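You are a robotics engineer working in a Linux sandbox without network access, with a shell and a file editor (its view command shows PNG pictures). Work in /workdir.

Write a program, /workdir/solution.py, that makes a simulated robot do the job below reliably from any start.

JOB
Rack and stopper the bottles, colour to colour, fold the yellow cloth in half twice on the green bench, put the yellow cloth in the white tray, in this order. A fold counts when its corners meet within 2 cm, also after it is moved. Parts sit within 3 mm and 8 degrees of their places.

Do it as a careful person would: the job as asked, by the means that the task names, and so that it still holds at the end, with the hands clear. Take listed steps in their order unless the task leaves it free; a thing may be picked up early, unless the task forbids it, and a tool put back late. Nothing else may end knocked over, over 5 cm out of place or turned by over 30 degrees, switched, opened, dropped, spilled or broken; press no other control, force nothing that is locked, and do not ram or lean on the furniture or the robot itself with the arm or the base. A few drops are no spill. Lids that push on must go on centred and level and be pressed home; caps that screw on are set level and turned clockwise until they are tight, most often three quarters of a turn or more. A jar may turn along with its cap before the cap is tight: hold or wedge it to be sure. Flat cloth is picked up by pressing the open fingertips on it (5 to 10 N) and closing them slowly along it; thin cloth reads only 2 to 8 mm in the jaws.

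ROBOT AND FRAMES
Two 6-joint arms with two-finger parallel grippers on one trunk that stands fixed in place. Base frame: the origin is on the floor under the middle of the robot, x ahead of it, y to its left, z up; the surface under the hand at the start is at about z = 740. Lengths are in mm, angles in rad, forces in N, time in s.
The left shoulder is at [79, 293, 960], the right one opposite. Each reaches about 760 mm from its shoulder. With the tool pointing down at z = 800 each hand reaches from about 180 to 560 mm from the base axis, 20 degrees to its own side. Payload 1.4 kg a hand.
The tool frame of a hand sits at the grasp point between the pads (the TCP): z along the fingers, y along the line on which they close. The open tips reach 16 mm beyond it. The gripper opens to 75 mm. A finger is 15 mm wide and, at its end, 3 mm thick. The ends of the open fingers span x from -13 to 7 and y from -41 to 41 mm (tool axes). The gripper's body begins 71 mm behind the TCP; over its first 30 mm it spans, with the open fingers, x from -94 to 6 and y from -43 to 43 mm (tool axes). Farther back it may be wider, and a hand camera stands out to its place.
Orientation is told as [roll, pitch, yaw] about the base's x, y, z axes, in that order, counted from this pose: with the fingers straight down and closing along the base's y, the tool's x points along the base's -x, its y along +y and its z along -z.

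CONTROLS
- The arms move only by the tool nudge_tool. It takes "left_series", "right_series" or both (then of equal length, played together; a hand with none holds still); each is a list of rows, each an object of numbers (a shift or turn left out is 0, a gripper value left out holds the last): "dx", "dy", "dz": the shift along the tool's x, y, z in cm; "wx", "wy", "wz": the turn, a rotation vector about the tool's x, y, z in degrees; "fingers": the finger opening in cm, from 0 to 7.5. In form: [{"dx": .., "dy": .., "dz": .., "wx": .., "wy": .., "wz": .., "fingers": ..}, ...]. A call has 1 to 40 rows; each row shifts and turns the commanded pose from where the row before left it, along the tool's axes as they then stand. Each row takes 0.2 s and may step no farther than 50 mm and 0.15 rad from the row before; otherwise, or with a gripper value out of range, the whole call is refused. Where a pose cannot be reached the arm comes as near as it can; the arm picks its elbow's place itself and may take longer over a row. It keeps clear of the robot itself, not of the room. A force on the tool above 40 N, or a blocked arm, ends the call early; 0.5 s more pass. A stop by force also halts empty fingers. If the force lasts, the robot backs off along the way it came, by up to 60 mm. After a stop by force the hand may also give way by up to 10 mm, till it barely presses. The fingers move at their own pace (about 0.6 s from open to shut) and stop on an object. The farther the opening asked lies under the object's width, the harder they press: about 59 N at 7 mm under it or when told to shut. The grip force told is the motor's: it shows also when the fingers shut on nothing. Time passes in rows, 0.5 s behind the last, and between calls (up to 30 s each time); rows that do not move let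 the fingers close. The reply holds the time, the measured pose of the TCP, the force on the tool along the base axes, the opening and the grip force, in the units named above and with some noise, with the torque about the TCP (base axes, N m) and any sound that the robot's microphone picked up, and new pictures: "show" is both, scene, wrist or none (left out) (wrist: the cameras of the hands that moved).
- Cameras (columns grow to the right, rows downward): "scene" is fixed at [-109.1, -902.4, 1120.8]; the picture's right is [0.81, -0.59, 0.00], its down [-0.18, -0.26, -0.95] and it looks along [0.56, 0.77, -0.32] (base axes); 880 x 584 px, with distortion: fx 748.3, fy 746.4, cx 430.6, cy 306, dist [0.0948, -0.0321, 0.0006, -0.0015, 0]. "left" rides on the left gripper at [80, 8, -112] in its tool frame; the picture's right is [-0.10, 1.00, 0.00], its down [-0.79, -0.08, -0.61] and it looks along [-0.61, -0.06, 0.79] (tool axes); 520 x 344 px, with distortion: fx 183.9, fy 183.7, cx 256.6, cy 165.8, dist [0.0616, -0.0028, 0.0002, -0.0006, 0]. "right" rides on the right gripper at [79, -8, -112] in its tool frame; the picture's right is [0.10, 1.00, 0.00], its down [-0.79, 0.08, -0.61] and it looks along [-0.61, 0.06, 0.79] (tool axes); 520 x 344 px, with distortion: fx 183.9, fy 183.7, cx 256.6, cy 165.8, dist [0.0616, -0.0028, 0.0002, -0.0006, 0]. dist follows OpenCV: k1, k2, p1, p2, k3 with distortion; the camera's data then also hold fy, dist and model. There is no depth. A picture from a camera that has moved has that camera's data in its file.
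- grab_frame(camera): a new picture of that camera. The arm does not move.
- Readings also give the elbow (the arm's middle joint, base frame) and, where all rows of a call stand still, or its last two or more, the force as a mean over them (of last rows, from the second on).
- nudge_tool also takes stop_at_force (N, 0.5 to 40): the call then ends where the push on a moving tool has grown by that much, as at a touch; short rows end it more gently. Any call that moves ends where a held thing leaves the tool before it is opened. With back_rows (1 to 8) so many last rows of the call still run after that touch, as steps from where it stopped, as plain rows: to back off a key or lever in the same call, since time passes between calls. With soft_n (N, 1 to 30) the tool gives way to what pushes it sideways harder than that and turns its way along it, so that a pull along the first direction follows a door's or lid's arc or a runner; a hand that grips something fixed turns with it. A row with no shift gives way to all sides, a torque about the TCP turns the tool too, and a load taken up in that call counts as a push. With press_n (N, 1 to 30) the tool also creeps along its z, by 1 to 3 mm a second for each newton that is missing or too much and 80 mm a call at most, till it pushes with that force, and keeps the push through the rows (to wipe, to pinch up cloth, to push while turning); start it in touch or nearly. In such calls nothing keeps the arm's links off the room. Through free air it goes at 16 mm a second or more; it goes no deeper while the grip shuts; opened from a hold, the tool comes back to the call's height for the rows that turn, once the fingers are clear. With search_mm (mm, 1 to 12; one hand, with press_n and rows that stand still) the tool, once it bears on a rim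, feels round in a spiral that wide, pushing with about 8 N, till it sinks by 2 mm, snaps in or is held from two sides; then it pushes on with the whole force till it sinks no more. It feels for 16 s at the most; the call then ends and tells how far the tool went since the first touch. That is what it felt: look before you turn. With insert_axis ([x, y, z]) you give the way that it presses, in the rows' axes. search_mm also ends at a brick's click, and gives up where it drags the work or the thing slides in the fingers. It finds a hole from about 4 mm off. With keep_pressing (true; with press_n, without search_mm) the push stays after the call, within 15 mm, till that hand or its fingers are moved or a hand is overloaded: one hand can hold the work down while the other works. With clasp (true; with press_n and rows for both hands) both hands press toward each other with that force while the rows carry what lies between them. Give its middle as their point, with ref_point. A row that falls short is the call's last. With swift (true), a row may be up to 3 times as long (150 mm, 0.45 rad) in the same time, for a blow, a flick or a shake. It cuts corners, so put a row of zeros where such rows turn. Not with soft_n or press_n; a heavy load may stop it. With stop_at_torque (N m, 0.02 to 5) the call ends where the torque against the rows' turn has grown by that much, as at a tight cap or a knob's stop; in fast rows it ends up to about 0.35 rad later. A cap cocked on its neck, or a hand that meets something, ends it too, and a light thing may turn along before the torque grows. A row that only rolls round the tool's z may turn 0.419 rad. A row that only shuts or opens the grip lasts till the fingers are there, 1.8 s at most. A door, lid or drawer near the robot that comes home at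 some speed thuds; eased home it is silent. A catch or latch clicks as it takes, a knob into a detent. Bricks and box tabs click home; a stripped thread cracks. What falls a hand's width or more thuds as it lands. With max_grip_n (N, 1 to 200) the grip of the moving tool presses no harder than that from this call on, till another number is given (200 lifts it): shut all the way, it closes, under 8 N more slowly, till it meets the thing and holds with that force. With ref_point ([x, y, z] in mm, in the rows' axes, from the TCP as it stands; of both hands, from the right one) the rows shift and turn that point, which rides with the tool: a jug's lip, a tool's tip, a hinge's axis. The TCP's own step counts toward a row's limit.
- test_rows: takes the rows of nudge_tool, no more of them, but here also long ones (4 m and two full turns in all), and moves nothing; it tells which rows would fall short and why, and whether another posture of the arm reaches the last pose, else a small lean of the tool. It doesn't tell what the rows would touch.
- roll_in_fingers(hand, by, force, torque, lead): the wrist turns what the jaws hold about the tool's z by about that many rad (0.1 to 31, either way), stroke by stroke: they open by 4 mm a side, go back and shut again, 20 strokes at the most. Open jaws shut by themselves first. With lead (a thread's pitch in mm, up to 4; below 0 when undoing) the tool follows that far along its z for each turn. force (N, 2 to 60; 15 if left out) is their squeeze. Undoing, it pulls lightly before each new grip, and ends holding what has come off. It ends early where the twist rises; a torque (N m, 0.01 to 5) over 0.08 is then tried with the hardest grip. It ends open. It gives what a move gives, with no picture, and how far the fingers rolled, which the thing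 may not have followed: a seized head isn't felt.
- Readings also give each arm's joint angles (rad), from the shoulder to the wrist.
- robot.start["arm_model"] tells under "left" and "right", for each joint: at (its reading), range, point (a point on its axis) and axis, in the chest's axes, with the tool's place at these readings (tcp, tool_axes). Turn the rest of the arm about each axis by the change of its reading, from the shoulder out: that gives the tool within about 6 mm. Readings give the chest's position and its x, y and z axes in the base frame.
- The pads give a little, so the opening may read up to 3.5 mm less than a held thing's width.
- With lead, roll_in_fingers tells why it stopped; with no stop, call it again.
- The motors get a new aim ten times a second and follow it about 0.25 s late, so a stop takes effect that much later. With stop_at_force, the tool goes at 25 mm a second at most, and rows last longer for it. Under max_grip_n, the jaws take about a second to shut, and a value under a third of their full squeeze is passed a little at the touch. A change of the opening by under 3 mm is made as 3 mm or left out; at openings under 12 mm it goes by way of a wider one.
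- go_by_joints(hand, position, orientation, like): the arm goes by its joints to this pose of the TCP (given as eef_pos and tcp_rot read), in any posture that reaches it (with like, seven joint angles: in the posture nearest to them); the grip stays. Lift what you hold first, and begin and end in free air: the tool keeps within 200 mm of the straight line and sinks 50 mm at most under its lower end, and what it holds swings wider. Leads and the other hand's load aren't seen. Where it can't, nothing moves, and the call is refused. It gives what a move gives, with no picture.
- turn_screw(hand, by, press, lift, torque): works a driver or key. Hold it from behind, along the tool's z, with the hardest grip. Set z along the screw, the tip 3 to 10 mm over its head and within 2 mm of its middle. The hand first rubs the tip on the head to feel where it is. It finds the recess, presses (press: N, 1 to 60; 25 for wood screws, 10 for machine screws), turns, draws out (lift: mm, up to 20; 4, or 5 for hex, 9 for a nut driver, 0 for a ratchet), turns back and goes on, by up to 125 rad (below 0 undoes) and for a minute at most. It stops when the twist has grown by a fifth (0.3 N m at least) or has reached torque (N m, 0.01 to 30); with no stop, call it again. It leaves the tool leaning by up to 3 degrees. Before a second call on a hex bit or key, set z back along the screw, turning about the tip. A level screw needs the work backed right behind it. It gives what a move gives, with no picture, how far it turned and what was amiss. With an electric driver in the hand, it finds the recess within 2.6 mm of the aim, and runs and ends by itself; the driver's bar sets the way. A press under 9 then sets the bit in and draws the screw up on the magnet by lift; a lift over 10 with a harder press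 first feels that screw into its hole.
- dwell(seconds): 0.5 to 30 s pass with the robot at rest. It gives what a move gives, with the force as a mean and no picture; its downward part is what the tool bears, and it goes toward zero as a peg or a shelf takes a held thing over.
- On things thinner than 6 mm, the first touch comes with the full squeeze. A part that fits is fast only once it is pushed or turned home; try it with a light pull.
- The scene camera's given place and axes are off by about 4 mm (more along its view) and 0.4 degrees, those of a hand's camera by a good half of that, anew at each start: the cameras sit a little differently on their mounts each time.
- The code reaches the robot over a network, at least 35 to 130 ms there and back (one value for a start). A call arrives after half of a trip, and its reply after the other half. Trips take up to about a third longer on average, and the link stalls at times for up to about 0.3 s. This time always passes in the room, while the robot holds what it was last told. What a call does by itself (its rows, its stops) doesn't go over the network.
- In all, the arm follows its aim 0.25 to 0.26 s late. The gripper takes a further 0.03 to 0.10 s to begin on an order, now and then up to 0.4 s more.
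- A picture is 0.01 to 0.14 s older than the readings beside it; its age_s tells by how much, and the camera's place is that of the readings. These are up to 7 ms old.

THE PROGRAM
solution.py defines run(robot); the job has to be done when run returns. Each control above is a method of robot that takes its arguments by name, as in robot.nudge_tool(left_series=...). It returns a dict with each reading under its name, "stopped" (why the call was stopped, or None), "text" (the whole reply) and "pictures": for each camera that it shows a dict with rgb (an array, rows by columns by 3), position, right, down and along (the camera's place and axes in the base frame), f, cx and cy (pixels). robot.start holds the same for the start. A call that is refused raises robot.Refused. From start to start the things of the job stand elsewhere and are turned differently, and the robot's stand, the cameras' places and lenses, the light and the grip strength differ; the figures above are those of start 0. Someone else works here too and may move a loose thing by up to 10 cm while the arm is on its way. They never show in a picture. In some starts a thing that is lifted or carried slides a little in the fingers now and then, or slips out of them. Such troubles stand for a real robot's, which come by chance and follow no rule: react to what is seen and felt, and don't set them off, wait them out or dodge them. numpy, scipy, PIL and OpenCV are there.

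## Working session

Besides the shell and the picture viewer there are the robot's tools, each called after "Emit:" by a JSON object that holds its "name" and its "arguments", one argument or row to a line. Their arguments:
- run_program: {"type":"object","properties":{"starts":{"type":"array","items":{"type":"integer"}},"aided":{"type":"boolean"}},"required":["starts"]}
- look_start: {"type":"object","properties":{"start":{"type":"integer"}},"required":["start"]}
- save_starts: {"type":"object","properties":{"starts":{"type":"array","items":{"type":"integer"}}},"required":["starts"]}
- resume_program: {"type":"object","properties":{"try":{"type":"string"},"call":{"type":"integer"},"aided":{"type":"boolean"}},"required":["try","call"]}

Start 0 reads:
time: 0.0
left_eef_pos: [353.6, 181.0, 958.5]
left_tcp_rot: [0.009, -0.01, -0.002]
left_contact_force: [0.2, 0.1, 0.4]
left_moment: [0.0, 0.04, 0.04]
left_grip_width: 75.0
left_finger_force: 0.1
left_joint angles: [0.344, 0.325, 0.0, 1.531, 1.279, 1.583, 0.344]
left_elbow: [158.1, 264.8, 1209.9]
right_eef_pos: [354.1, -172.4, 958.6]
right_tcp_rot: [0.014, -0.003, 0.003]
right_contact_force: [0.1, 0.2, -0.4]
right_moment: [0.02, 0.0, 0.0]
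right_grip_width: 75.0
right_finger_force: 0.0
right_joint angles: [0.354, 0.339, 0.0, 1.513, 1.283, 1.559, 0.353]
right_elbow: [160.9, -262.9, 1208.9]
chest position: [0.2, 0.2, 960.1]
chest axes: [[1.0, 0.0, 0.0], [0.0, 1.0, 0.0], [0.0, 0.0, 1.0]]
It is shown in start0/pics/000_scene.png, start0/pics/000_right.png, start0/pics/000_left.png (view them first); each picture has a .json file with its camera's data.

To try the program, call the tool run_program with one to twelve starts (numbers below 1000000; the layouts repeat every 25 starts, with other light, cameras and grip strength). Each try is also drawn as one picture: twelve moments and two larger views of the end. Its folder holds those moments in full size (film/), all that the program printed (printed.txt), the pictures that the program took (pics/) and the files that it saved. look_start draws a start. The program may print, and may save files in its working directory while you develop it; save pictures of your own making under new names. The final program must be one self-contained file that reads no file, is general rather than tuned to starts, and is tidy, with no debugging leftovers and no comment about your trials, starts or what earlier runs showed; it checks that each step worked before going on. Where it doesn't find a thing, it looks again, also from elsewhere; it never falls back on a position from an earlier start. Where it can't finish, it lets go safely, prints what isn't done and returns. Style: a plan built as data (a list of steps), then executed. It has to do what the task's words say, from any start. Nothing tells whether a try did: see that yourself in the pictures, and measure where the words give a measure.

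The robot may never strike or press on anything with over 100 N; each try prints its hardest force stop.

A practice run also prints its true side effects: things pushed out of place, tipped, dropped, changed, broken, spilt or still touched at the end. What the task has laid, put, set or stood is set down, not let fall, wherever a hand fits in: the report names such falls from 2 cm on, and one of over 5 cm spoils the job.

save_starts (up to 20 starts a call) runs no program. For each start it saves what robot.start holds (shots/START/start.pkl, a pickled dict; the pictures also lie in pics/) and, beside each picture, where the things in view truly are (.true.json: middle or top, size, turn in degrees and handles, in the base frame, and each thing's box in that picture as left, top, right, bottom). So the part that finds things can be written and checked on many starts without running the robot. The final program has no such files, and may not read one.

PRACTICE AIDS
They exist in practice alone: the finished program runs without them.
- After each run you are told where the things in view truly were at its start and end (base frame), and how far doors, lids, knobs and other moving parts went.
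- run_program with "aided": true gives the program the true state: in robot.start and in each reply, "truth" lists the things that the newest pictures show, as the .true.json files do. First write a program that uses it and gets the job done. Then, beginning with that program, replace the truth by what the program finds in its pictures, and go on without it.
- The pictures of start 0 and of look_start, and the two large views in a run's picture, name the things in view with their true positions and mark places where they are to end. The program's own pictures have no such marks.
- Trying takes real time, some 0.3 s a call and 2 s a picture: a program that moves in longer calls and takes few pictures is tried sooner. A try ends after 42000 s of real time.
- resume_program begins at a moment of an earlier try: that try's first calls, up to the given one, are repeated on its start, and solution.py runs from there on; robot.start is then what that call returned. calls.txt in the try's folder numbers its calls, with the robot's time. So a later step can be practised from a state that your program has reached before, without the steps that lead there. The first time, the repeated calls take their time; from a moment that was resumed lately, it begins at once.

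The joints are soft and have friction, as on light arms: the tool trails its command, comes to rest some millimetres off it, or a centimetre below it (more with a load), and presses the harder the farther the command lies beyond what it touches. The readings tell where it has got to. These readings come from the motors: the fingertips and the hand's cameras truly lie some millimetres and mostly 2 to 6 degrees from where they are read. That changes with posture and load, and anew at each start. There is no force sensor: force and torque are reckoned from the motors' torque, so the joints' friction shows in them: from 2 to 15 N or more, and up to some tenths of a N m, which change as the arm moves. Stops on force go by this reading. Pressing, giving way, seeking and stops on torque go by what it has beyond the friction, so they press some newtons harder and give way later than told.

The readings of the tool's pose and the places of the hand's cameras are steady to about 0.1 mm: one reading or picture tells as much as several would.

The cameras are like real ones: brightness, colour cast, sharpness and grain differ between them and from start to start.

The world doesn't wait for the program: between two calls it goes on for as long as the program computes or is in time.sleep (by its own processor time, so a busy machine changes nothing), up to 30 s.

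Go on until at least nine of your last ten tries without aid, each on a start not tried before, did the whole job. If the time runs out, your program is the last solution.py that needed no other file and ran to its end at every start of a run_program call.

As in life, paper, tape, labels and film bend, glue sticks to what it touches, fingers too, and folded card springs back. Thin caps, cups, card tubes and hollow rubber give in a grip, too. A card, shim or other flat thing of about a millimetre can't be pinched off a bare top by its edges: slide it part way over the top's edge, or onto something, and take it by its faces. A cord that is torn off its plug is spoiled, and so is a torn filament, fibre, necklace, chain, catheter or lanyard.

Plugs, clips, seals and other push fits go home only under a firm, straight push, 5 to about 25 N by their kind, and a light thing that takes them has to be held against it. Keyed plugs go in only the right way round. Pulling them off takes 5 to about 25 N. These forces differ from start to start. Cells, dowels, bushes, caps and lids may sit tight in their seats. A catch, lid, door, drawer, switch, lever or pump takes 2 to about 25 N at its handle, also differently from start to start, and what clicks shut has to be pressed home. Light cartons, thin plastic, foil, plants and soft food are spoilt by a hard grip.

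```bash
cd /workdir; ls -laR . | head -50; cat start0/pics/*.json | head -150; nproc; free -g; python3 -V; pip list 2>/dev/null | head -60
```

```text
.:
total 16
drwxr-xr-x  4 agent agent 4096 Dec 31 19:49 .
drwxr-xr-x 22 root  root  4096 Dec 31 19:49 ..
drwxr-xr-x  2 agent agent 4096 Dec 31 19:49 pics
drwxr-xr-x  3 agent agent 4096 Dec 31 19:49 start0

./pics:
total 8
drwxr-xr-x 2 agent agent 4096 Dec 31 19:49 .
drwxr-xr-x 4 agent agent 4096 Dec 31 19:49 ..

./start0:
total 12
drwxr-xr-x 3 agent agent 4096 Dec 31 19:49 .
drwxr-xr-x 4 agent agent 4096 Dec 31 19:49 ..
drwxr-xr-x 2 agent agent 4096 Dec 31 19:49 pics

./start0/pics:
total 1220
drwxr-xr-x 2 agent agent   4096 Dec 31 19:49 .
drwxr-xr-x 3 agent agent   4096 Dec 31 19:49 ..
-rw-r--r-- 1 agent agent    274 Jan  1  1970 000_left.json
-rw-r--r-- 1 agent agent 243417 Jan  1  1970 000_left.png
-rw-r--r-- 1 agent agent    275 Jan  1  1970 000_right.json
-rw-r--r-- 1 agent agent 264494 Jan  1  1970 000_right.png
-rw-r--r-- 1 agent agent    276 Jan  1  1970 000_scene.json
-rw-r--r-- 1 agent agent 715394 Jan  1  1970 000_scene.png
{"position": [272.7, 188.2, 1069.2], "right": [0.0993, 0.995, 0.0084], "down": [0.7802, -0.0831, 0.6199], "along": [0.6176, -0.055, -0.7845], "f": 183.9, "cx": 256.6, "cy": 165.8, "fy": 183.7, "dist": [0.0616, -0.0028, 0.0002, -0.0006, 0], "model": "radial", "age_s": 0.037}{"position": [273.7, -182.3, 1070.8], "right": [-0.1001, 0.9949, 0.0132], "down": [0.7853, 0.0708, 0.615], "along": [0.6109, 0.0719, -0.7885], "f": 183.9, "cx": 256.6, "cy": 165.8, "fy": 183.7, "dist": [0.0616, -0.0028, 0.0002, -0.0006, 0], "model": "radial", "age_s": 0.019}{"position": [-109.1, -902.4, 1120.8], "right": [0.8105, -0.5857, 0.0], "down": [-0.1847, -0.2556, -0.949], "along": [0.5558, 0.7692, -0.3153], "f": 748.3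, "cx": 430.6, "cy": 306.0, "fy": 746.4, "dist": [0.0948, -0.0321, 0.0006, -0.0015, 0], "model": "radial", "age_s": 0.044}2
               total        used        free      shared  buff/cache   available
Mem:               3           0           3           0           0           3
Swap:              0           0           0
Python 3.13.15
```

View /workdir/start0/pics/000_scene.png

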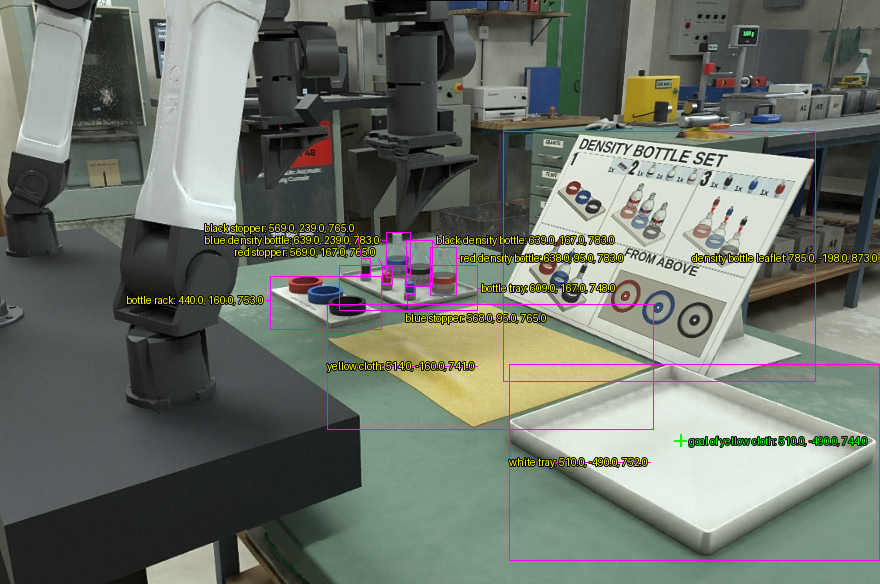

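View /workdir/start0/pics/000_right.png

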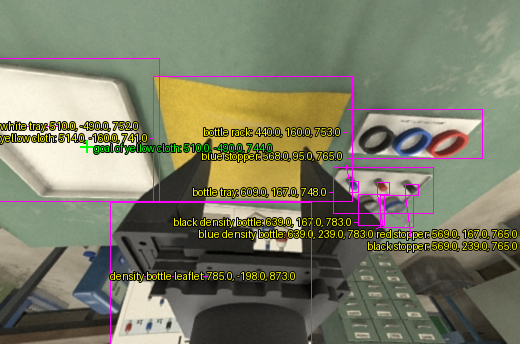

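View /workdir/start0/pics/000_left.png

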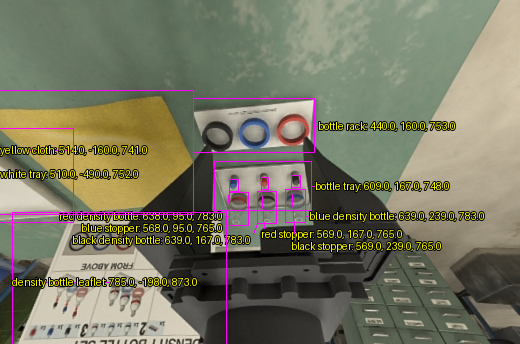

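Emit:
{"name": "save_starts", "arguments": {
  "starts": [0,1,2,3,4,5,6,7,8,9,10,11,12,13,14]
}}

```text
shots/0: start.pkl, pics/000_scene.true.json, pics/000_right.true.json, pics/000_left.true.json
shots/1: start.pkl, pics/000_scene.true.json, pics/000_right.true.json, pics/000_left.true.json
shots/2: start.pkl, pics/000_scene.true.json, pics/000_right.true.json, pics/000_left.true.json
shots/3: start.pkl, pics/000_scene.true.json, pics/000_right.true.json, pics/000_left.true.json
shots/4: start.pkl, pics/000_scene.true.json, pics/000_right.true.json, pics/000_left.true.json
shots/5: start.pkl, pics/000_scene.true.json, pics/000_right.true.json, pics/000_left.true.json
shots/6: start.pkl, pics/000_scene.true.json, pics/000_right.true.json, pics/000_left.true.json
shots/7: start.pkl, pics/000_scene.true.json, pics/000_right.true.json, pics/000_left.true.json
shots/8: start.pkl, pics/000_scene.true.json, pics/000_right.true.json, pics/000_left.true.json
shots/9: start.pkl, pics/000_scene.true.json, pics/000_right.true.json, pics/000_left.true.json
shots/10: start.pkl, pics/000_scene.true.json, pics/000_right.true.json, pics/000_left.true.json
shots/11: start.pkl, pics/000_scene.true.json, pics/000_right.true.json, pics/000_left.true.json
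shots/12: start.pkl, pics/000_scene.true.json, pics/000_right.true.json, pics/000_left.true.json
shots/13: start.pkl, pics/000_scene.true.json, pics/000_right.true.json, pics/000_left.true.json
shots/14: start.pkl, pics/000_scene.true.json, pics/000_right.true.json, pics/000_left.true.json
```

```bash
cd /workdir; ls -R shots | head -40; python3 -c "
import numpy, scipy, cv2, PIL; print(numpy.__version__, scipy.__version__, cv2.__version__, PIL.__version__)
try:
    import matplotlib; print('mpl')
except Exception as e: print(e)
"; which gcc g++
```

```text
shots:
0
1
10
11
12
13
14
2
3
4
5
6
7
8
9

shots/0:
pics
start.pkl

shots/0/pics:
000_left.json
000_left.png
000_left.true.json
000_right.json
000_right.png
000_right.true.json
000_scene.json
000_scene.png
000_scene.true.json

shots/1:
pics
start.pkl

shots/1/pics:
000_left.json
000_left.png
000_left.true.json
2.3.5 1.16.1 4.12.0 12.3.0
No module named 'matplotlib'which: no gcc in (/usr/local/sbin:/usr/local/bin:/usr/sbin:/usr/bin:/sbin:/bin)
which: no g++ in (/usr/local/sbin:/usr/local/bin:/usr/sbin:/usr/bin:/sbin:/bin)
```

```bash
cd /workdir; cat shots/0/pics/000_scene.true.json; echo; python3 -c "
import pickle
d=pickle.load(open('shots/0/start.pkl','rb'))
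for k,v in d.items():
    if k=='pictures':
        for c,p in v.items(): print(c,{a:(b.shape if hasattr(b,'shape') and a=='rgb' else b) for a,b in p.items()})
    else: print(k,v)
"
python3 -c "
from PIL import Image
for g in range(3):
  im=Image.new('RGB',(1760,584*3))
  for i in range(6):
    n=g*6+i
    if n<15: im.paste(Image.open(f'shots/{n}/pics/000_scene.png'),((i%2)*880,(i//2)*584))
  im.save(f'pics/scenes{g}.png')
"
```

```text
{"time_s": 0.0, "things": [{"name": "bottle rack", "centre": [440.0, 160.0, 753.0], "size": [216.0, 90.0, 26.0], "yaw": -90.0, "tilt": 0, "foot_top_z": [740.0, 766.0], "box": [270, 276, 381, 329]}, {"name": "red density bottle", "centre": [638.0, 95.0, 783.0], "size": [45.0, 45.0, 78.0], "yaw": -90.0, "tilt": 0, "foot_top_z": [744.0, 822.0], "box": [430, 247, 456, 295]}, {"name": "red stopper", "centre": [569.0, 167.0, 765.0], "size": [17.0, 17.0, 42.0], "yaw": -90.0, "tilt": 0, "foot_top_z": [744.0, 786.0], "box": [382, 266, 392, 284]}, {"name": "blue density bottle", "centre": [639.0, 239.0, 783.0], "size": [45.0, 45.0, 78.0], "yaw": -90.0, "tilt": 0, "foot_top_z": [744.0, 822.0], "box": [386, 232, 410, 277]}, {"name": "blue stopper", "centre": [568.0, 95.0, 765.0], "size": [17.0, 17.0, 42.0], "yaw": -90.0, "tilt": 0, "foot_top_z": [744.0, 786.0], "box": [405, 275, 415, 294]}, {"name": "black density bottle", "centre": [639.0, 167.0, 783.0], "size": [45.0, 45.0, 78.0], "yaw": -90.0, "tilt": 0, "foot_top_z": [744.0, 822.0], "box": [406, 240, 432, 286]}, {"name": "black stopper", "centre": [569.0, 239.0, 765.0], "size": [17.0, 17.0, 42.0], "yaw": -90.0, "tilt": 0, "foot_top_z": [744.0, 786.0], "box": [361, 258, 370, 274]}, {"name": "yellow cloth", "centre": [514.0, -160.0, 741.0], "corners": [[662.0, 10.0, 741.0], [364.0, 6.0, 746.0], [367.0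, -326.0, 741.0], [664.0, -329.0, 742.0]], "top_z": 752.0, "own_corners": [[367.0, -326.0, 741.0], [664.0, -329.0, 742.0], [662.0, 10.0, 741.0], [364.0, 6.0, 746.0]], "lies_open": 1.0, "box": [327, 304, 653, 429]}, {"name": "green bench", "top": [520.0, -160.0, 740.0], "size": [1260.0, 780.0], "yaw": -90.0}, {"name": "cloth tray", "top": [510.0, -490.0, 744.0], "size": [234.0, 264.0], "yaw": -90.0}, {"name": "bottle tray", "centre": [609.0, 167.0, 748.0], "size": [230.0, 150.0, 16.0], "yaw": -90.0, "tilt": 0, "foot_top_z": [740.0, 756.0], "box": [339, 265, 477, 310]}, {"name": "white tray", "centre": [510.0, -490.0, 752.0], "size": [240.0, 270.0, 25.0], "yaw": -90.0, "tilt": 0, "foot_top_z": [740.0, 765.0], "box": [509, 364, 879, 560]}, {"name": "density bottle leaflet", "centre": [785.0, -198.0, 873.0], "size": [420.0, 193.0, 265.0], "yaw": -95.0, "tilt": 0, "foot_top_z": [740.0, 1005.0], "box": [503, 131, 815, 381]}]}
stopped None
text time: 0.0
left_eef_pos: [353.6, 181.0, 958.5]
left_tcp_rot: [0.009, -0.01, -0.002]
left_contact_force: [0.2, 0.1, 0.4]
left_moment: [0.0, 0.04, 0.04]
left_grip_width: 75.0
left_finger_force: 0.1
left_joint angles: [0.344, 0.325, 0.0, 1.531, 1.279, 1.583, 0.344]
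left_elbow: [158.1, 264.8, 1209.9]
right_eef_pos: [354.1, -172.4, 958.6]
right_tcp_rot: [0.014, -0.003, 0.003]
right_contact_force: [0.1, 0.2, -0.4]
right_moment: [0.02, 0.0, 0.0]
right_grip_width: 75.0
right_finger_force: 0.0
right_joint angles: [0.354, 0.339, 0.0, 1.513, 1.283, 1.559, 0.353]
right_elbow: [160.9, -262.9, 1208.9]
chest position: [0.2, 0.2, 960.1]
chest axes: [[1.0, 0.0, 0.0], [0.0, 1.0, 0.0], [0.0, 0.0, 1.0]]
time 0.0
left_eef_pos [353.6, 181.0, 958.5]
left_tcp_rot [0.009, -0.01, -0.002]
left_contact_force [0.2, 0.1, 0.4]
left_moment [0.0, 0.04, 0.04]
left_grip_width 75.0
left_finger_force 0.1
left_joint angles [0.344, 0.325, 0.0, 1.531, 1.279, 1.583, 0.344]
left_elbow [158.1, 264.8, 1209.9]
right_eef_pos [354.1, -172.4, 958.6]
right_tcp_rot [0.014, -0.003, 0.003]
right_contact_force [0.1, 0.2, -0.4]
right_moment [0.02, 0.0, 0.0]
right_grip_width 75.0
right_finger_force 0.0
right_joint angles [0.354, 0.339, 0.0, 1.513, 1.283, 1.559, 0.353]
right_elbow [160.9, -262.9, 1208.9]
chest position [0.2, 0.2, 960.1]
chest axes [[1.0, 0.0, 0.0], [0.0, 1.0, 0.0], [0.0, 0.0, 1.0]]
scene {'position': array([-109.1, -902.4, 1120.8]), 'right': array([ 0.8105, -0.5857,  0.    ]), 'down': array([-0.1847, -0.2556, -0.949 ]), 'along': array([ 0.5558,  0.7692, -0.3153]), 'f': 748.3, 'cx': 430.6, 'cy': 306.0, 'fy': 746.4, 'dist': array([ 0.0948, -0.0321,  0.0006, -0.0015,  0.    ]), 'model': 'radial', 'age_s': 0.044, 'rgb': (584, 880, 3)}
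right {'position': array([ 273.7, -182.3, 1070.8]), 'right': array([-0.1001,  0.9949,  0.0132]), 'down': array([0.7853, 0.0708, 0.615 ]), 'along': array([ 0.6109,  0.0719, -0.7885]), 'f': 183.9, 'cx': 256.6, 'cy': 165.8, 'fy': 183.7, 'dist': array([ 0.0616, -0.0028,  0.0002, -0.0006,  0.    ]), 'model': 'radial', 'age_s': 0.019, 'rgb': (344, 520, 3)}
left {'position': array([ 272.7,  188.2, 1069.2]), 'right': array([0.0993, 0.995 , 0.0084]), 'down': array([ 0.7802, -0.0831,  0.6199]), 'along': array([ 0.6176, -0.055 , -0.7845]), 'f': 183.9, 'cx': 256.6, 'cy': 165.8, 'fy': 183.7, 'dist': array([ 0.0616, -0.0028,  0.0002, -0.0006,  0.    ]), 'model': 'radial', 'age_s': 0.037, 'rgb': (344, 520, 3)}
arm_model {'left': {'at': [0.34435, 0.32428, 0.0, 1.52996, 1.27985, 1.58301, 0.34313], 'range': [[-2.58309, 3.01942], [-1.53589, 2.05949], [0.0, 0.0], [0.03491, 3.05433], [-1.53589, 1.53589], [0.03491, 3.10669], [-2.05949, 2.05949]], 'point': [[60.0, 300.0, -40.9], [78.8, 293.2, 0.0], [78.8, 293.2, 0.0], [158.0, 264.8, 250.2], [395.2, 179.8, 239.3], [432.9, 166.3, 165.6], [396.1, 179.9, 130.0]], 'axis': [[0.0, 0.0, -1.0], [0.3376, 0.9413, 0.0], [0.0, 0.0, 0.0], [0.3376, 0.9413, 0.0], [0.3376, 0.9413, 0.0], [0.9413, -0.3376, 0.0075], [-0.0112, -0.0089, 0.9999]], 'slides': [False, False, False, False, False, False, False], 'tcp': [353.6, 181.1, -1.4], 'tool_axes': [[-0.9999, 0.0013, -0.0111], [0.0012, 1.0, 0.0089], [0.0112, 0.0089, -0.9999]]}, 'right': {'at': [0.35517, 0.33842, 0.0, 1.5125, 1.28299, 1.55788, 0.35186], 'range': [[-2.58309, 3.01942], [-1.53589, 2.05949], [0.0, 0.0], [0.03491, 3.05433], [-1.53589, 1.53589], [0.03491, 3.10669], [-2.05949, 2.05949]], 'point': [[60.0, -300.0, -40.9], [78.7, -293.0, 0.0], [78.7, -293.0, 0.0], [160.9, -262.5, 249.0], [397.3, -174.9, 238.9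], [434.8, -161.0, 165.2], [397.9, -174.2, 129.6]], 'axis': [[0.0, 0.0, 1.0], [-0.3477, 0.9376, 0.0], [0.0, 0.0, 0.0], [-0.3477, 0.9376, 0.0], [-0.3477, 0.9376, 0.0], [-0.9376, -0.3477, -0.0076], [0.0026, 0.0147, -0.9999]], 'slides': [False, False, False, False, False, False, False], 'tcp': [354.2, -172.4, -1.5], 'tool_axes': [[-1.0, -0.0032, -0.0027], [-0.0033, 0.9999, 0.0147], [0.0026, 0.0147, -0.9999]]}}
```

View /workdir/pics/scenes0.png

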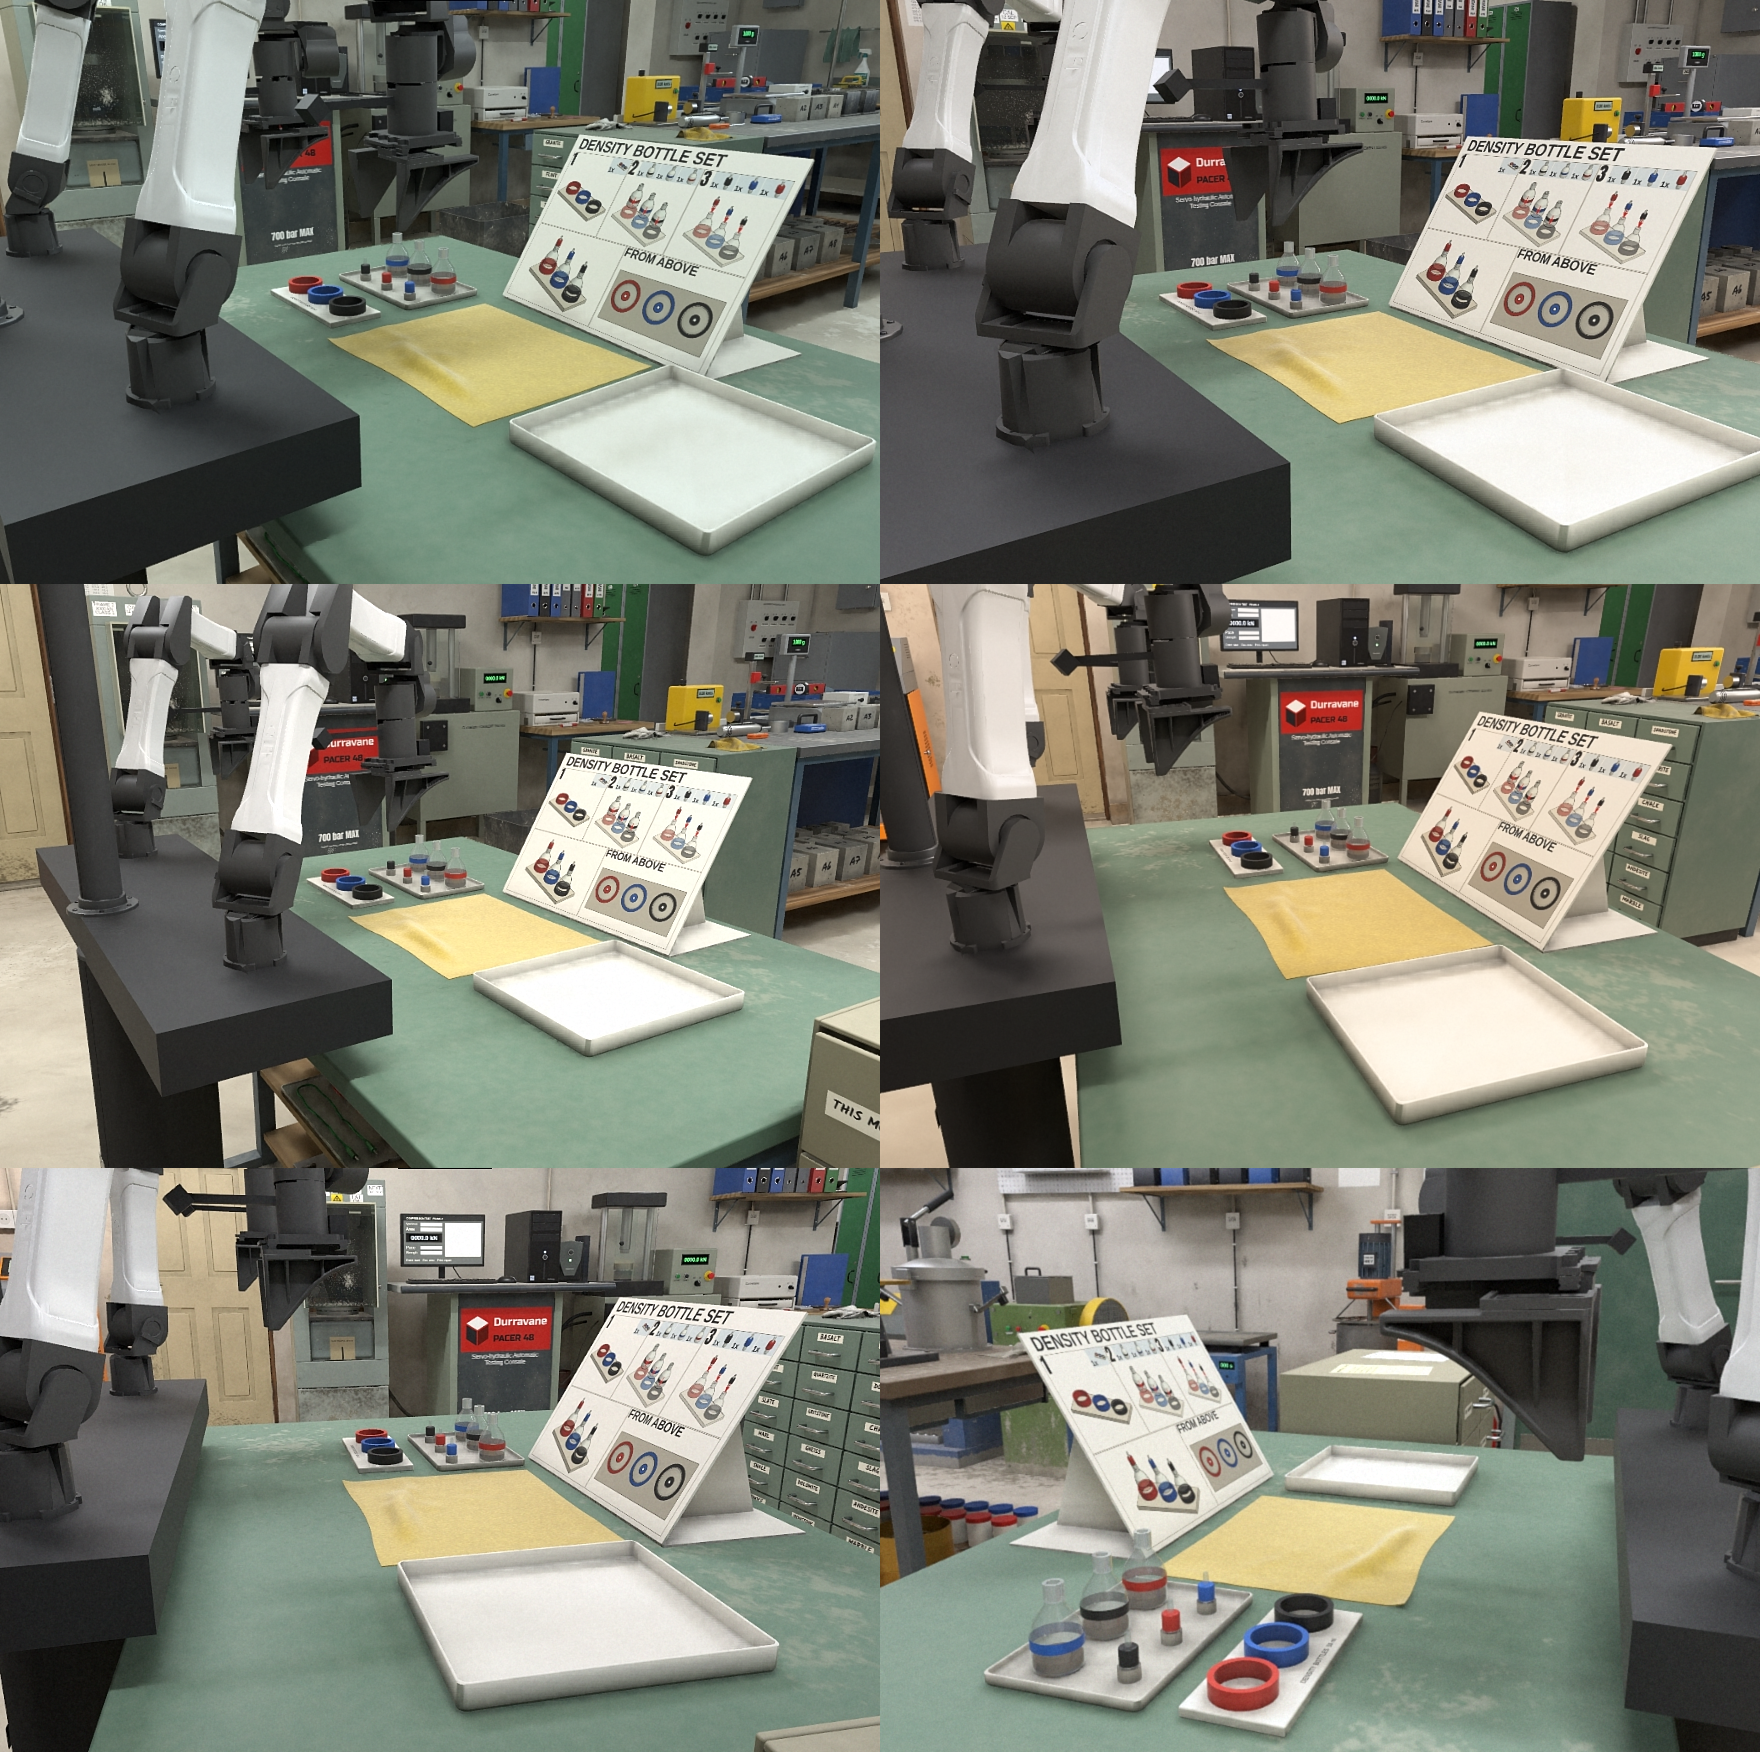

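View /workdir/pics/scenes1.png

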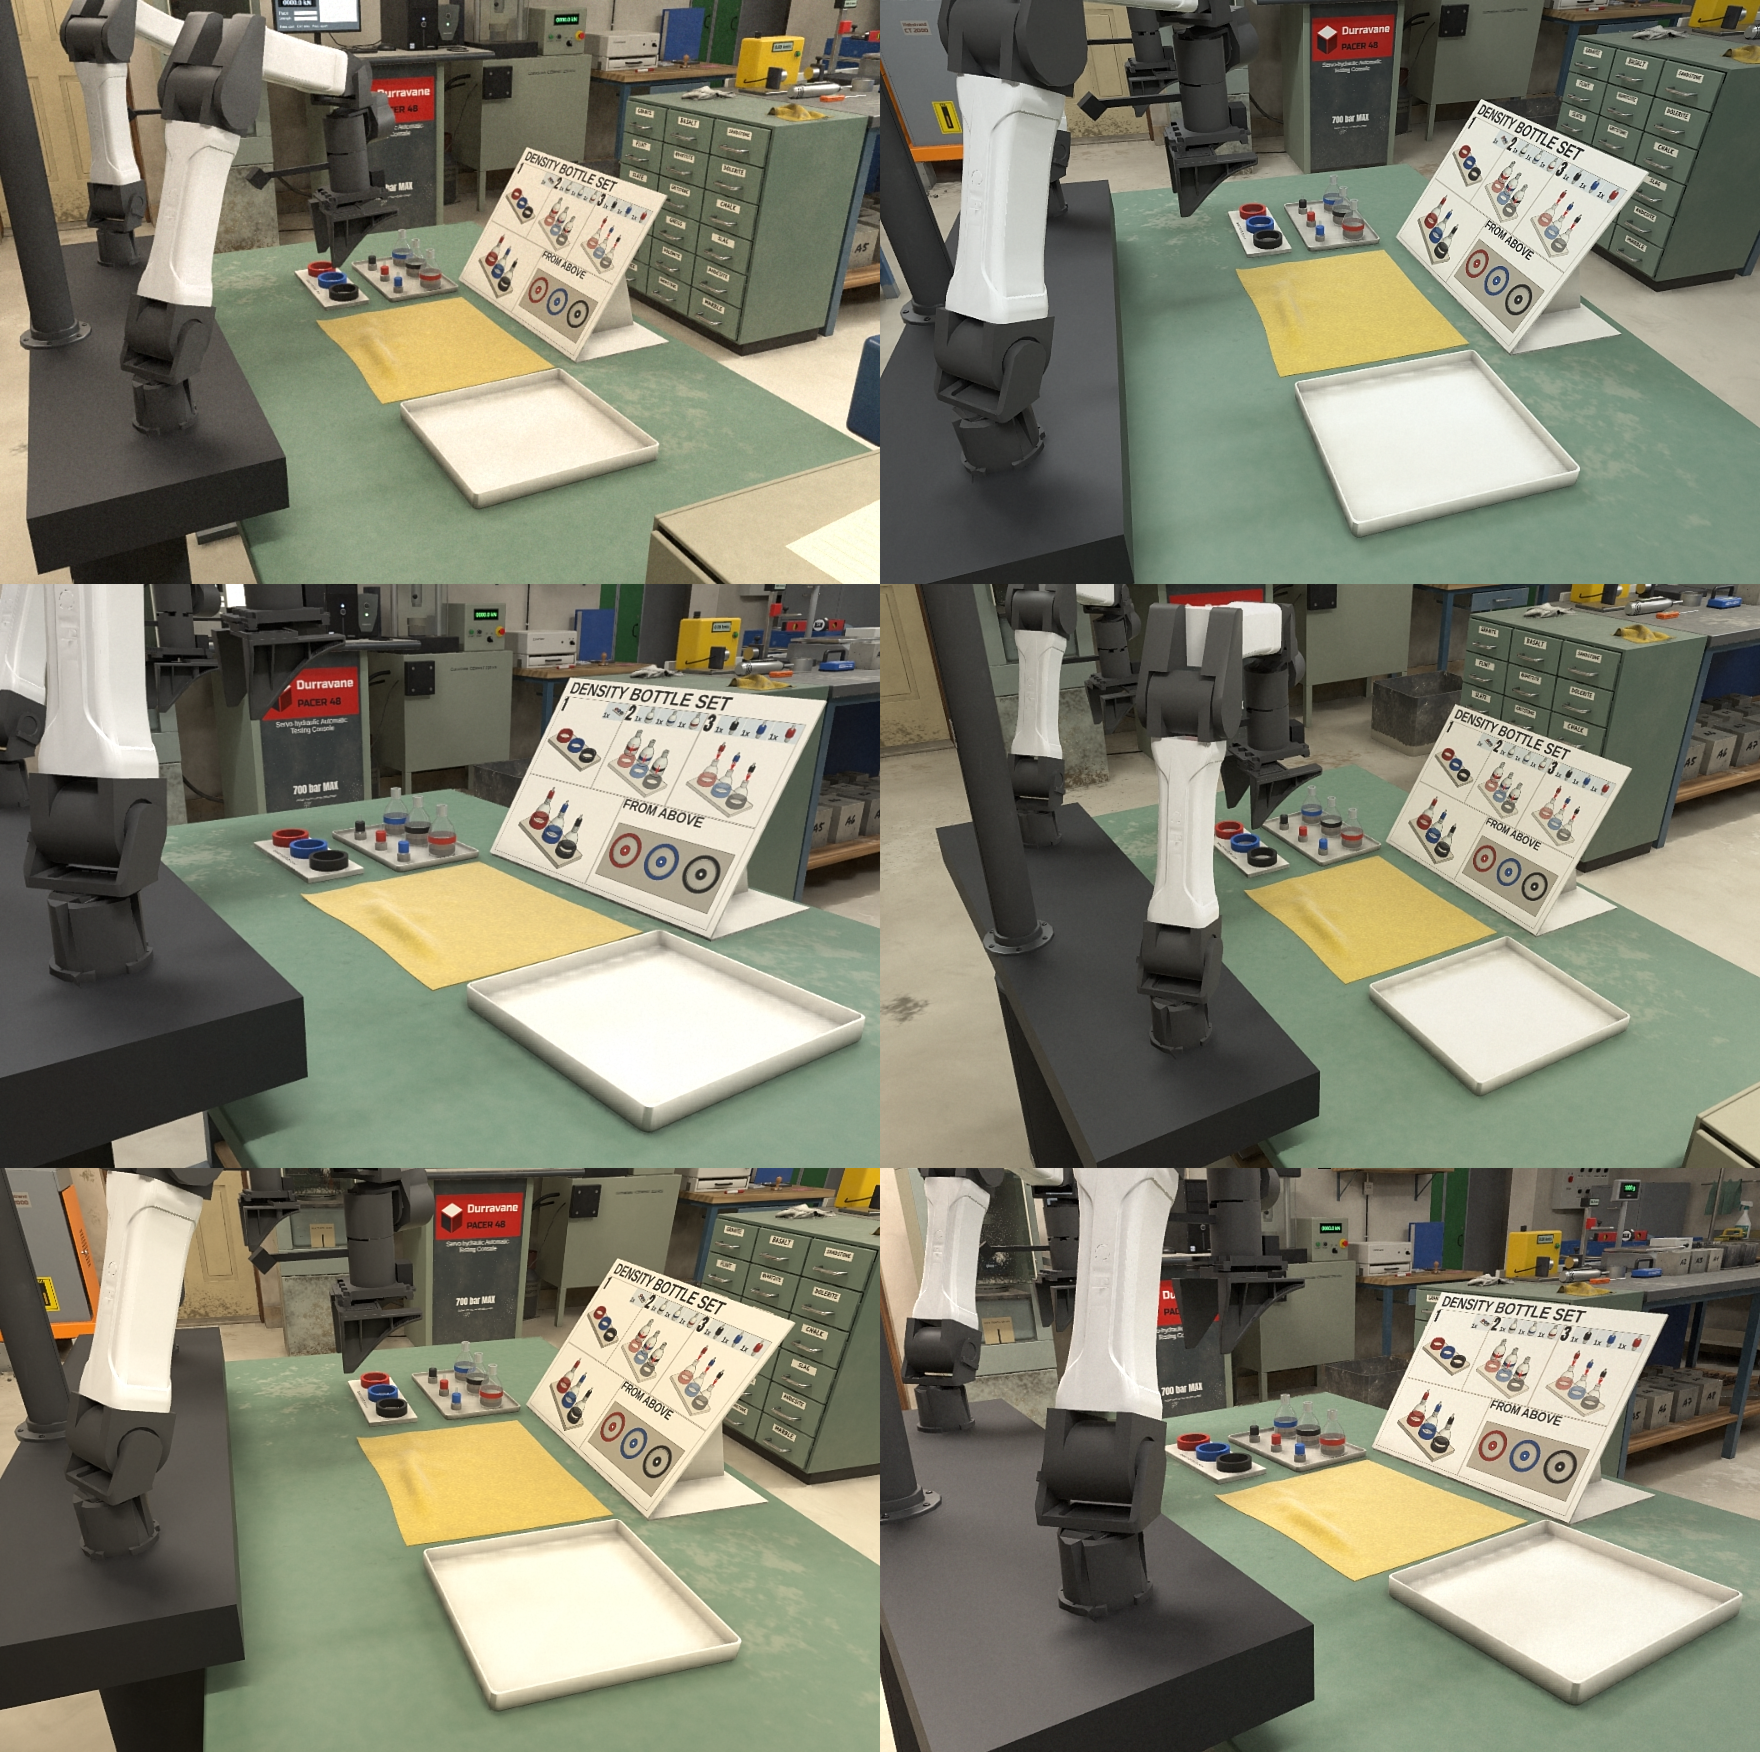

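```bash
cd /workdir; python3 -c "
import json,pickle,numpy as np
for n in range(15):
    T={}
    for c in ['scene','left','right']:
        for t in json.load(open(f'shots/{n}/pics/000_{c}.true.json'))['things']: T[t['name']]=t
    d=pickle.load(open(f'shots/{n}/start.pkl','rb'))
    s=d['pictures']['scene']
    f=lambda v:','.join(str(int(x)) for x in v)
    print(n,'cam',f(s['position']),int(s['f']),s['rgb'].shape,'hf',d['pictures']['left']['f'],d['pictures']['right']['f'],d['pictures']['left']['rgb'].shape,'L',f(d['left_eef_pos']),'R',f(d['right_eef_pos']))
    print('   ',' | '.join(k.replace('density ','')+' '+f(t.get('centre',t.get('top')))+(' y%d'%t['yaw'] if 'yaw' in t and 'stopper' not in k and 'density bottle' not in k[-14:] else '') for k,t in T.items() if k!='cloth tray'))
    c=np.array(T['yellow cloth']['own_corners']);print('    cloth',[f(x) for x in c],[int(np.linalg.norm(c[i]-c[i-1])) for i in range(4)],T['yellow cloth']['top_z'],T['white tray']['size'],T['bottle rack']['size'],T['red density bottle']['size'])
"
```

```text
0 cam -109,-902,1120 748 (584, 880, 3) hf 183.9 183.9 (344, 520, 3) L 353,181,958 R 354,-172,958
    bottle rack 440,160,753 y-90 | red bottle 638,95,783 | red stopper 569,167,765 | blue bottle 639,239,783 | blue stopper 568,95,765 | black bottle 639,167,783 | black stopper 569,239,765 | yellow cloth 514,-160,741 | green bench 520,-160,740 y-90 | bottle tray 609,167,748 y-90 | white tray 510,-490,752 y-90 | bottle leaflet 785,-198,873 y-95
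    cloth ['367,-326,741', '664,-329,742', '662,10,741', '364,6,746'] [332, 297, 339, 298] 752.0 [240.0, 270.0, 25.0] [216.0, 90.0, 26.0] [45.0, 45.0, 78.0]
1 cam -47,-800,1063 781 (584, 880, 3) hf 183.9 183.9 (344, 520, 3) L 263,589,961 R 323,-76,959
    bottle rack 440,310,753 y-90 | red bottle 626,237,783 | red stopper 556,309,765 | blue bottle 626,381,783 | blue stopper 556,237,765 | black bottle 626,309,783 | black stopper 556,381,765 | yellow cloth 514,-10,741 | green bench 520,-10,740 y-90 | white tray 510,-340,752 y-90
    cloth ['367,-176,741', '664,-179,742', '662,160,741', '364,156,746'] [332, 297, 339, 298] 752.0 [240.0, 270.0, 25.0] [216.0, 90.0, 26.0] [45.0, 45.0, 78.0]
2 cam -216,-1136,1190 806 (584, 880, 3) hf 183.9 183.9 (344, 520, 3) L 291,564,960 R 322,-80,959
    bottle rack 440,260,753 y-90 | red bottle 637,177,783 | red stopper 568,249,765 | blue bottle 638,321,783 | blue stopper 567,177,765 | black bottle 638,249,783 | black stopper 568,321,765 | yellow cloth 514,-60,741 | green bench 520,-60,740 y-90 | white tray 510,-390,752 y-90
    cloth ['367,-226,741', '664,-229,742', '662,110,741', '364,106,746'] [332, 297, 339, 298] 752.0 [240.0, 270.0, 25.0] [216.0, 90.0, 26.0] [45.0, 45.0, 78.0]
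3 cam 145,-970,1137 671 (584, 880, 3) hf 183.9 183.9 (344, 520, 3) L 253,474,955 R 259,-85,989
    bottle rack 440,210,753 y-90 | red bottle 641,131,783 | red stopper 566,198,765 | blue bottle 631,275,783 | blue stopper 571,126,765 | black bottle 636,203,783 | black stopper 561,270,765 | yellow cloth 514,-110,741 | green bench 520,-110,740 y-90Traceback (most recent call last):
  File "<string>", line 12, in <module>
    c=np.array(T['yellow cloth']['own_corners']);print('    cloth',[f(x) for x in c],[int(np.linalg.norm(c[i]-c[i-1])) for i in range(4)],T['yellow cloth']['top_z'],T['white tray']['size'],T['bottle rack']['size'],T['red density bottle']['size'])
                                                                                                                                                                     ~^^^^^^^^^^^^^^
KeyError: 'white tray'
```

```bash
cd /workdir; python3 -c "
import json,pickle,numpy as np
for n in range(3,15):
    T={}
    for c in ['scene','left','right']:
        for t in json.load(open(f'shots/{n}/pics/000_{c}.true.json'))['things']: T[t['name']]=t
    d=pickle.load(open(f'shots/{n}/start.pkl','rb'))
    s=d['pictures']['scene']
    f=lambda v:','.join(str(int(x)) for x in v)
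    print(n,'cam',f(s['position']),int(s['f']),'L',f(d['left_eef_pos']),d['left_tcp_rot'],'R',f(d['right_eef_pos']),d['right_tcp_rot'],d['chest position'])
    print('   ',' | '.join(k.replace('density ','')+' '+f(t.get('centre',t.get('top')))+(' y%d'%t['yaw'] if 'yaw' in t and 'stopper' not in k and 'density bottle' not in k[-14:] else '') for k,t in T.items() if k not in('green bench',)))
    c=np.array(T['yellow cloth']['own_corners']);print('    cloth',[f(x) for x in c])
"
python3 -c "
from PIL import Image
im=Image.new('RGB',(520*3,344*4))
for i in range(6):
    for j,c in enumerate(['left','right']):
        k=i*2+j
        im.paste(Image.open(f'shots/{i}/pics/000_{c}.png'),((k%3)*520,(k//3)*344))
im.save('pics/hands0.png')
Image.open('shots/5/pics/000_scene.png').crop((80,330,520,584)).resize((1760,1016),Image.BICUBIC).save('pics/z5.png')
"
```

```text
3 cam 145,-970,1137 671 L 253,474,955 [0.014, 0.009, 0.005] R 259,-85,989 [-0.002, -0.003, 0.005] [-0.2, 0.1, 960.1]
    bottle rack 440,210,753 y-90 | red bottle 641,131,783 | red stopper 566,198,765 | blue bottle 631,275,783 | blue stopper 571,126,765 | black bottle 636,203,783 | black stopper 561,270,765 | yellow cloth 514,-110,741 | cloth tray 510,-440,744 y-90
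    cloth ['367,-276,741', '664,-279,742', '662,60,741', '364,56,746']
4 cam 241,-974,1065 740 L 237,491,1026 [0.011, 0.0, 0.004] R 266,-65,1004 [0.003, -0.014, 0.003] [0.2, -0.1, 959.9]
    bottle rack 440,260,753 y-90 | red bottle 624,176,783 | red stopper 553,247,765 | blue bottle 622,320,783 | blue stopper 554,175,765 | black bottle 623,248,783 | black stopper 552,319,765 | yellow cloth 514,-60,741 | cloth tray 510,-390,744 y-90
    cloth ['367,-226,741', '664,-229,742', '662,110,741', '364,106,746']
5 cam 199,974,1087 806 L 197,522,1011 [0.015, -0.01, -0.002] R 272,-9,988 [0.016, -0.004, 0.005] [-0.1, -0.1, 959.9]
    bottle rack 440,360,753 y-90 | red bottle 620,288,783 | red stopper 550,360,765 | blue bottle 620,432,783 | blue stopper 550,288,765 | black bottle 620,360,783 | black stopper 550,432,765 | yellow cloth 514,40,741 | cloth tray 510,-290,744 y-90 | white tray 510,-290,752 y-90
    cloth ['367,-126,741', '664,-129,742', '662,210,741', '364,206,746']
6 cam 7,-1168,1328 806 L 213,508,957 [0.017, 0.009, 0.003] R 324,-77,958 [0.014, -0.003, 0.005] [0.0, -0.0, 960.1]
    bottle rack 440,310,753 y-90 | red bottle 626,231,783 | red stopper 555,303,765 | blue bottle 624,375,783 | blue stopper 556,231,765 | black bottle 625,303,783 | black stopper 554,375,765 | yellow cloth 514,-10,741 | cloth tray 510,-340,744 y-90 | white tray 510,-340,752 y-90
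    cloth ['367,-176,741', '664,-179,742', '662,160,741', '364,156,746']
7 cam 217,-797,1288 614 L 238,601,960 [0.023, -0.003, 0.003] R 271,-15,986 [0.016, 0.002, 0.006] [0.1, 0.0, 960.1]
    bottle rack 440,360,753 y-90 | red bottle 622,281,783 | red stopper 554,355,765 | blue bottle 626,425,783 | blue stopper 552,284,765 | black bottle 624,353,783 | black stopper 556,427,765 | yellow cloth 514,40,741 | cloth tray 510,-290,744 y-90 | white tray 510,-290,752 y-90
    cloth ['367,-126,741', '664,-129,742', '662,210,741', '364,206,746']
8 cam -28,-899,1111 799 L 315,537,958 [0.023, -0.005, 0.003] R 267,-75,1019 [0.014, -0.028, 0.005] [0.0, 0.0, 960.1]
    bottle rack 440,210,753 y-90 | red bottle 632,119,783 | red stopper 562,191,765 | blue bottle 631,263,783 | blue stopper 562,119,765 | black bottle 632,191,783 | black stopper 561,263,765 | yellow cloth 514,-110,741 | cloth tray 510,-440,744 y-90
    cloth ['367,-276,741', '664,-279,742', '662,60,741', '364,56,746']
9 cam -192,-1006,1443 806 L 268,585,960 [0.026, -0.003, 0.003] R 268,-60,1004 [0.0, -0.01, 0.0] [0.0, 0.1, 960.0]
    bottle rack 440,310,753 y-90 | red bottle 639,221,783 | red stopper 565,289,765 | blue bottle 631,365,783 | blue stopper 569,217,765 | black bottle 635,293,783 | black stopper 561,361,765 | yellow cloth 514,-10,741 | cloth tray 510,-340,744 y-90
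    cloth ['367,-176,741', '664,-179,742', '662,160,741', '364,156,746']
10 cam 196,-918,1235 666 L 237,490,1008 [-0.002, -0.005, 0.003] R 324,-77,959 [0.018, -0.004, 0.005] [0.1, 0.1, 960.1]
    bottle rack 440,260,753 y-90 | red bottle 639,187,783 | red stopper 567,257,765 | blue bottle 635,331,783 | blue stopper 569,185,765 | black bottle 637,259,783 | black stopper 565,329,765 | yellow cloth 514,-60,741 | cloth tray 510,-390,744 y-90 | white tray 510,-390,752 y-90
    cloth ['367,-226,741', '664,-229,742', '662,110,741', '364,106,746']
11 cam -98,-801,1135 730 L 292,562,959 [0.024, -0.002, 0.005] R 271,-51,1010 [0.011, -0.021, 0.0] [0.2, -0.0, 960.1]
    bottle rack 440,260,753 y-90 | red bottle 630,167,783 | red stopper 559,238,765 | blue bottle 627,311,783 | blue stopper 560,166,765 | black bottle 629,239,783 | black stopper 557,310,765 | yellow cloth 514,-60,741 | cloth tray 510,-390,744 y-90
    cloth ['367,-226,741', '664,-229,742', '662,110,741', '364,106,746']
12 cam 123,-919,1148 710 L 233,494,982 [0.019, 0.009, 0.002] R 268,-59,958 [-0.003, -0.012, 0.003] [-0.0, 0.1, 960.0]
    bottle rack 440,260,753 y-90 | red bottle 644,195,783 | red stopper 573,266,765 | blue bottle 642,339,783 | blue stopper 574,194,765 | black bottle 643,267,783 | black stopper 572,338,765 | yellow cloth 514,-60,741 | cloth tray 510,-390,744 y-90
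    cloth ['367,-226,741', '664,-229,742', '662,110,741', '364,106,746']
13 cam 6,-842,1237 708 L 237,494,978 [-0.003, 0.0, 0.005] R 266,-48,959 [0.007, 0.005, 0.005] [-0.1, -0.1, 959.9]
    bottle rack 440,260,753 y-90 | red bottle 637,188,783 | red stopper 570,263,765 | blue bottle 643,332,783 | blue stopper 567,191,765 | black bottle 640,260,783 | black stopper 573,335,765 | yellow cloth 514,-60,741 | cloth tray 510,-390,744 y-90
    cloth ['367,-226,741', '664,-229,742', '662,110,741', '364,106,746']
14 cam 58,-983,1145 732 L 271,454,956 [-0.001, -0.002, 0.003] R 296,-154,984 [0.012, -0.006, 0.0] [-0.0, -0.0, 960.0]
    bottle rack 440,160,753 y-90 | red bottle 626,81,783 | red stopper 557,154,765 | blue bottle 627,225,783 | blue stopper 556,82,765 | black bottle 627,153,783 | black stopper 557,226,765 | yellow cloth 514,-160,741 | cloth tray 510,-490,744 y-90
    cloth ['367,-326,741', '664,-329,742', '662,10,741', '364,6,746']
```

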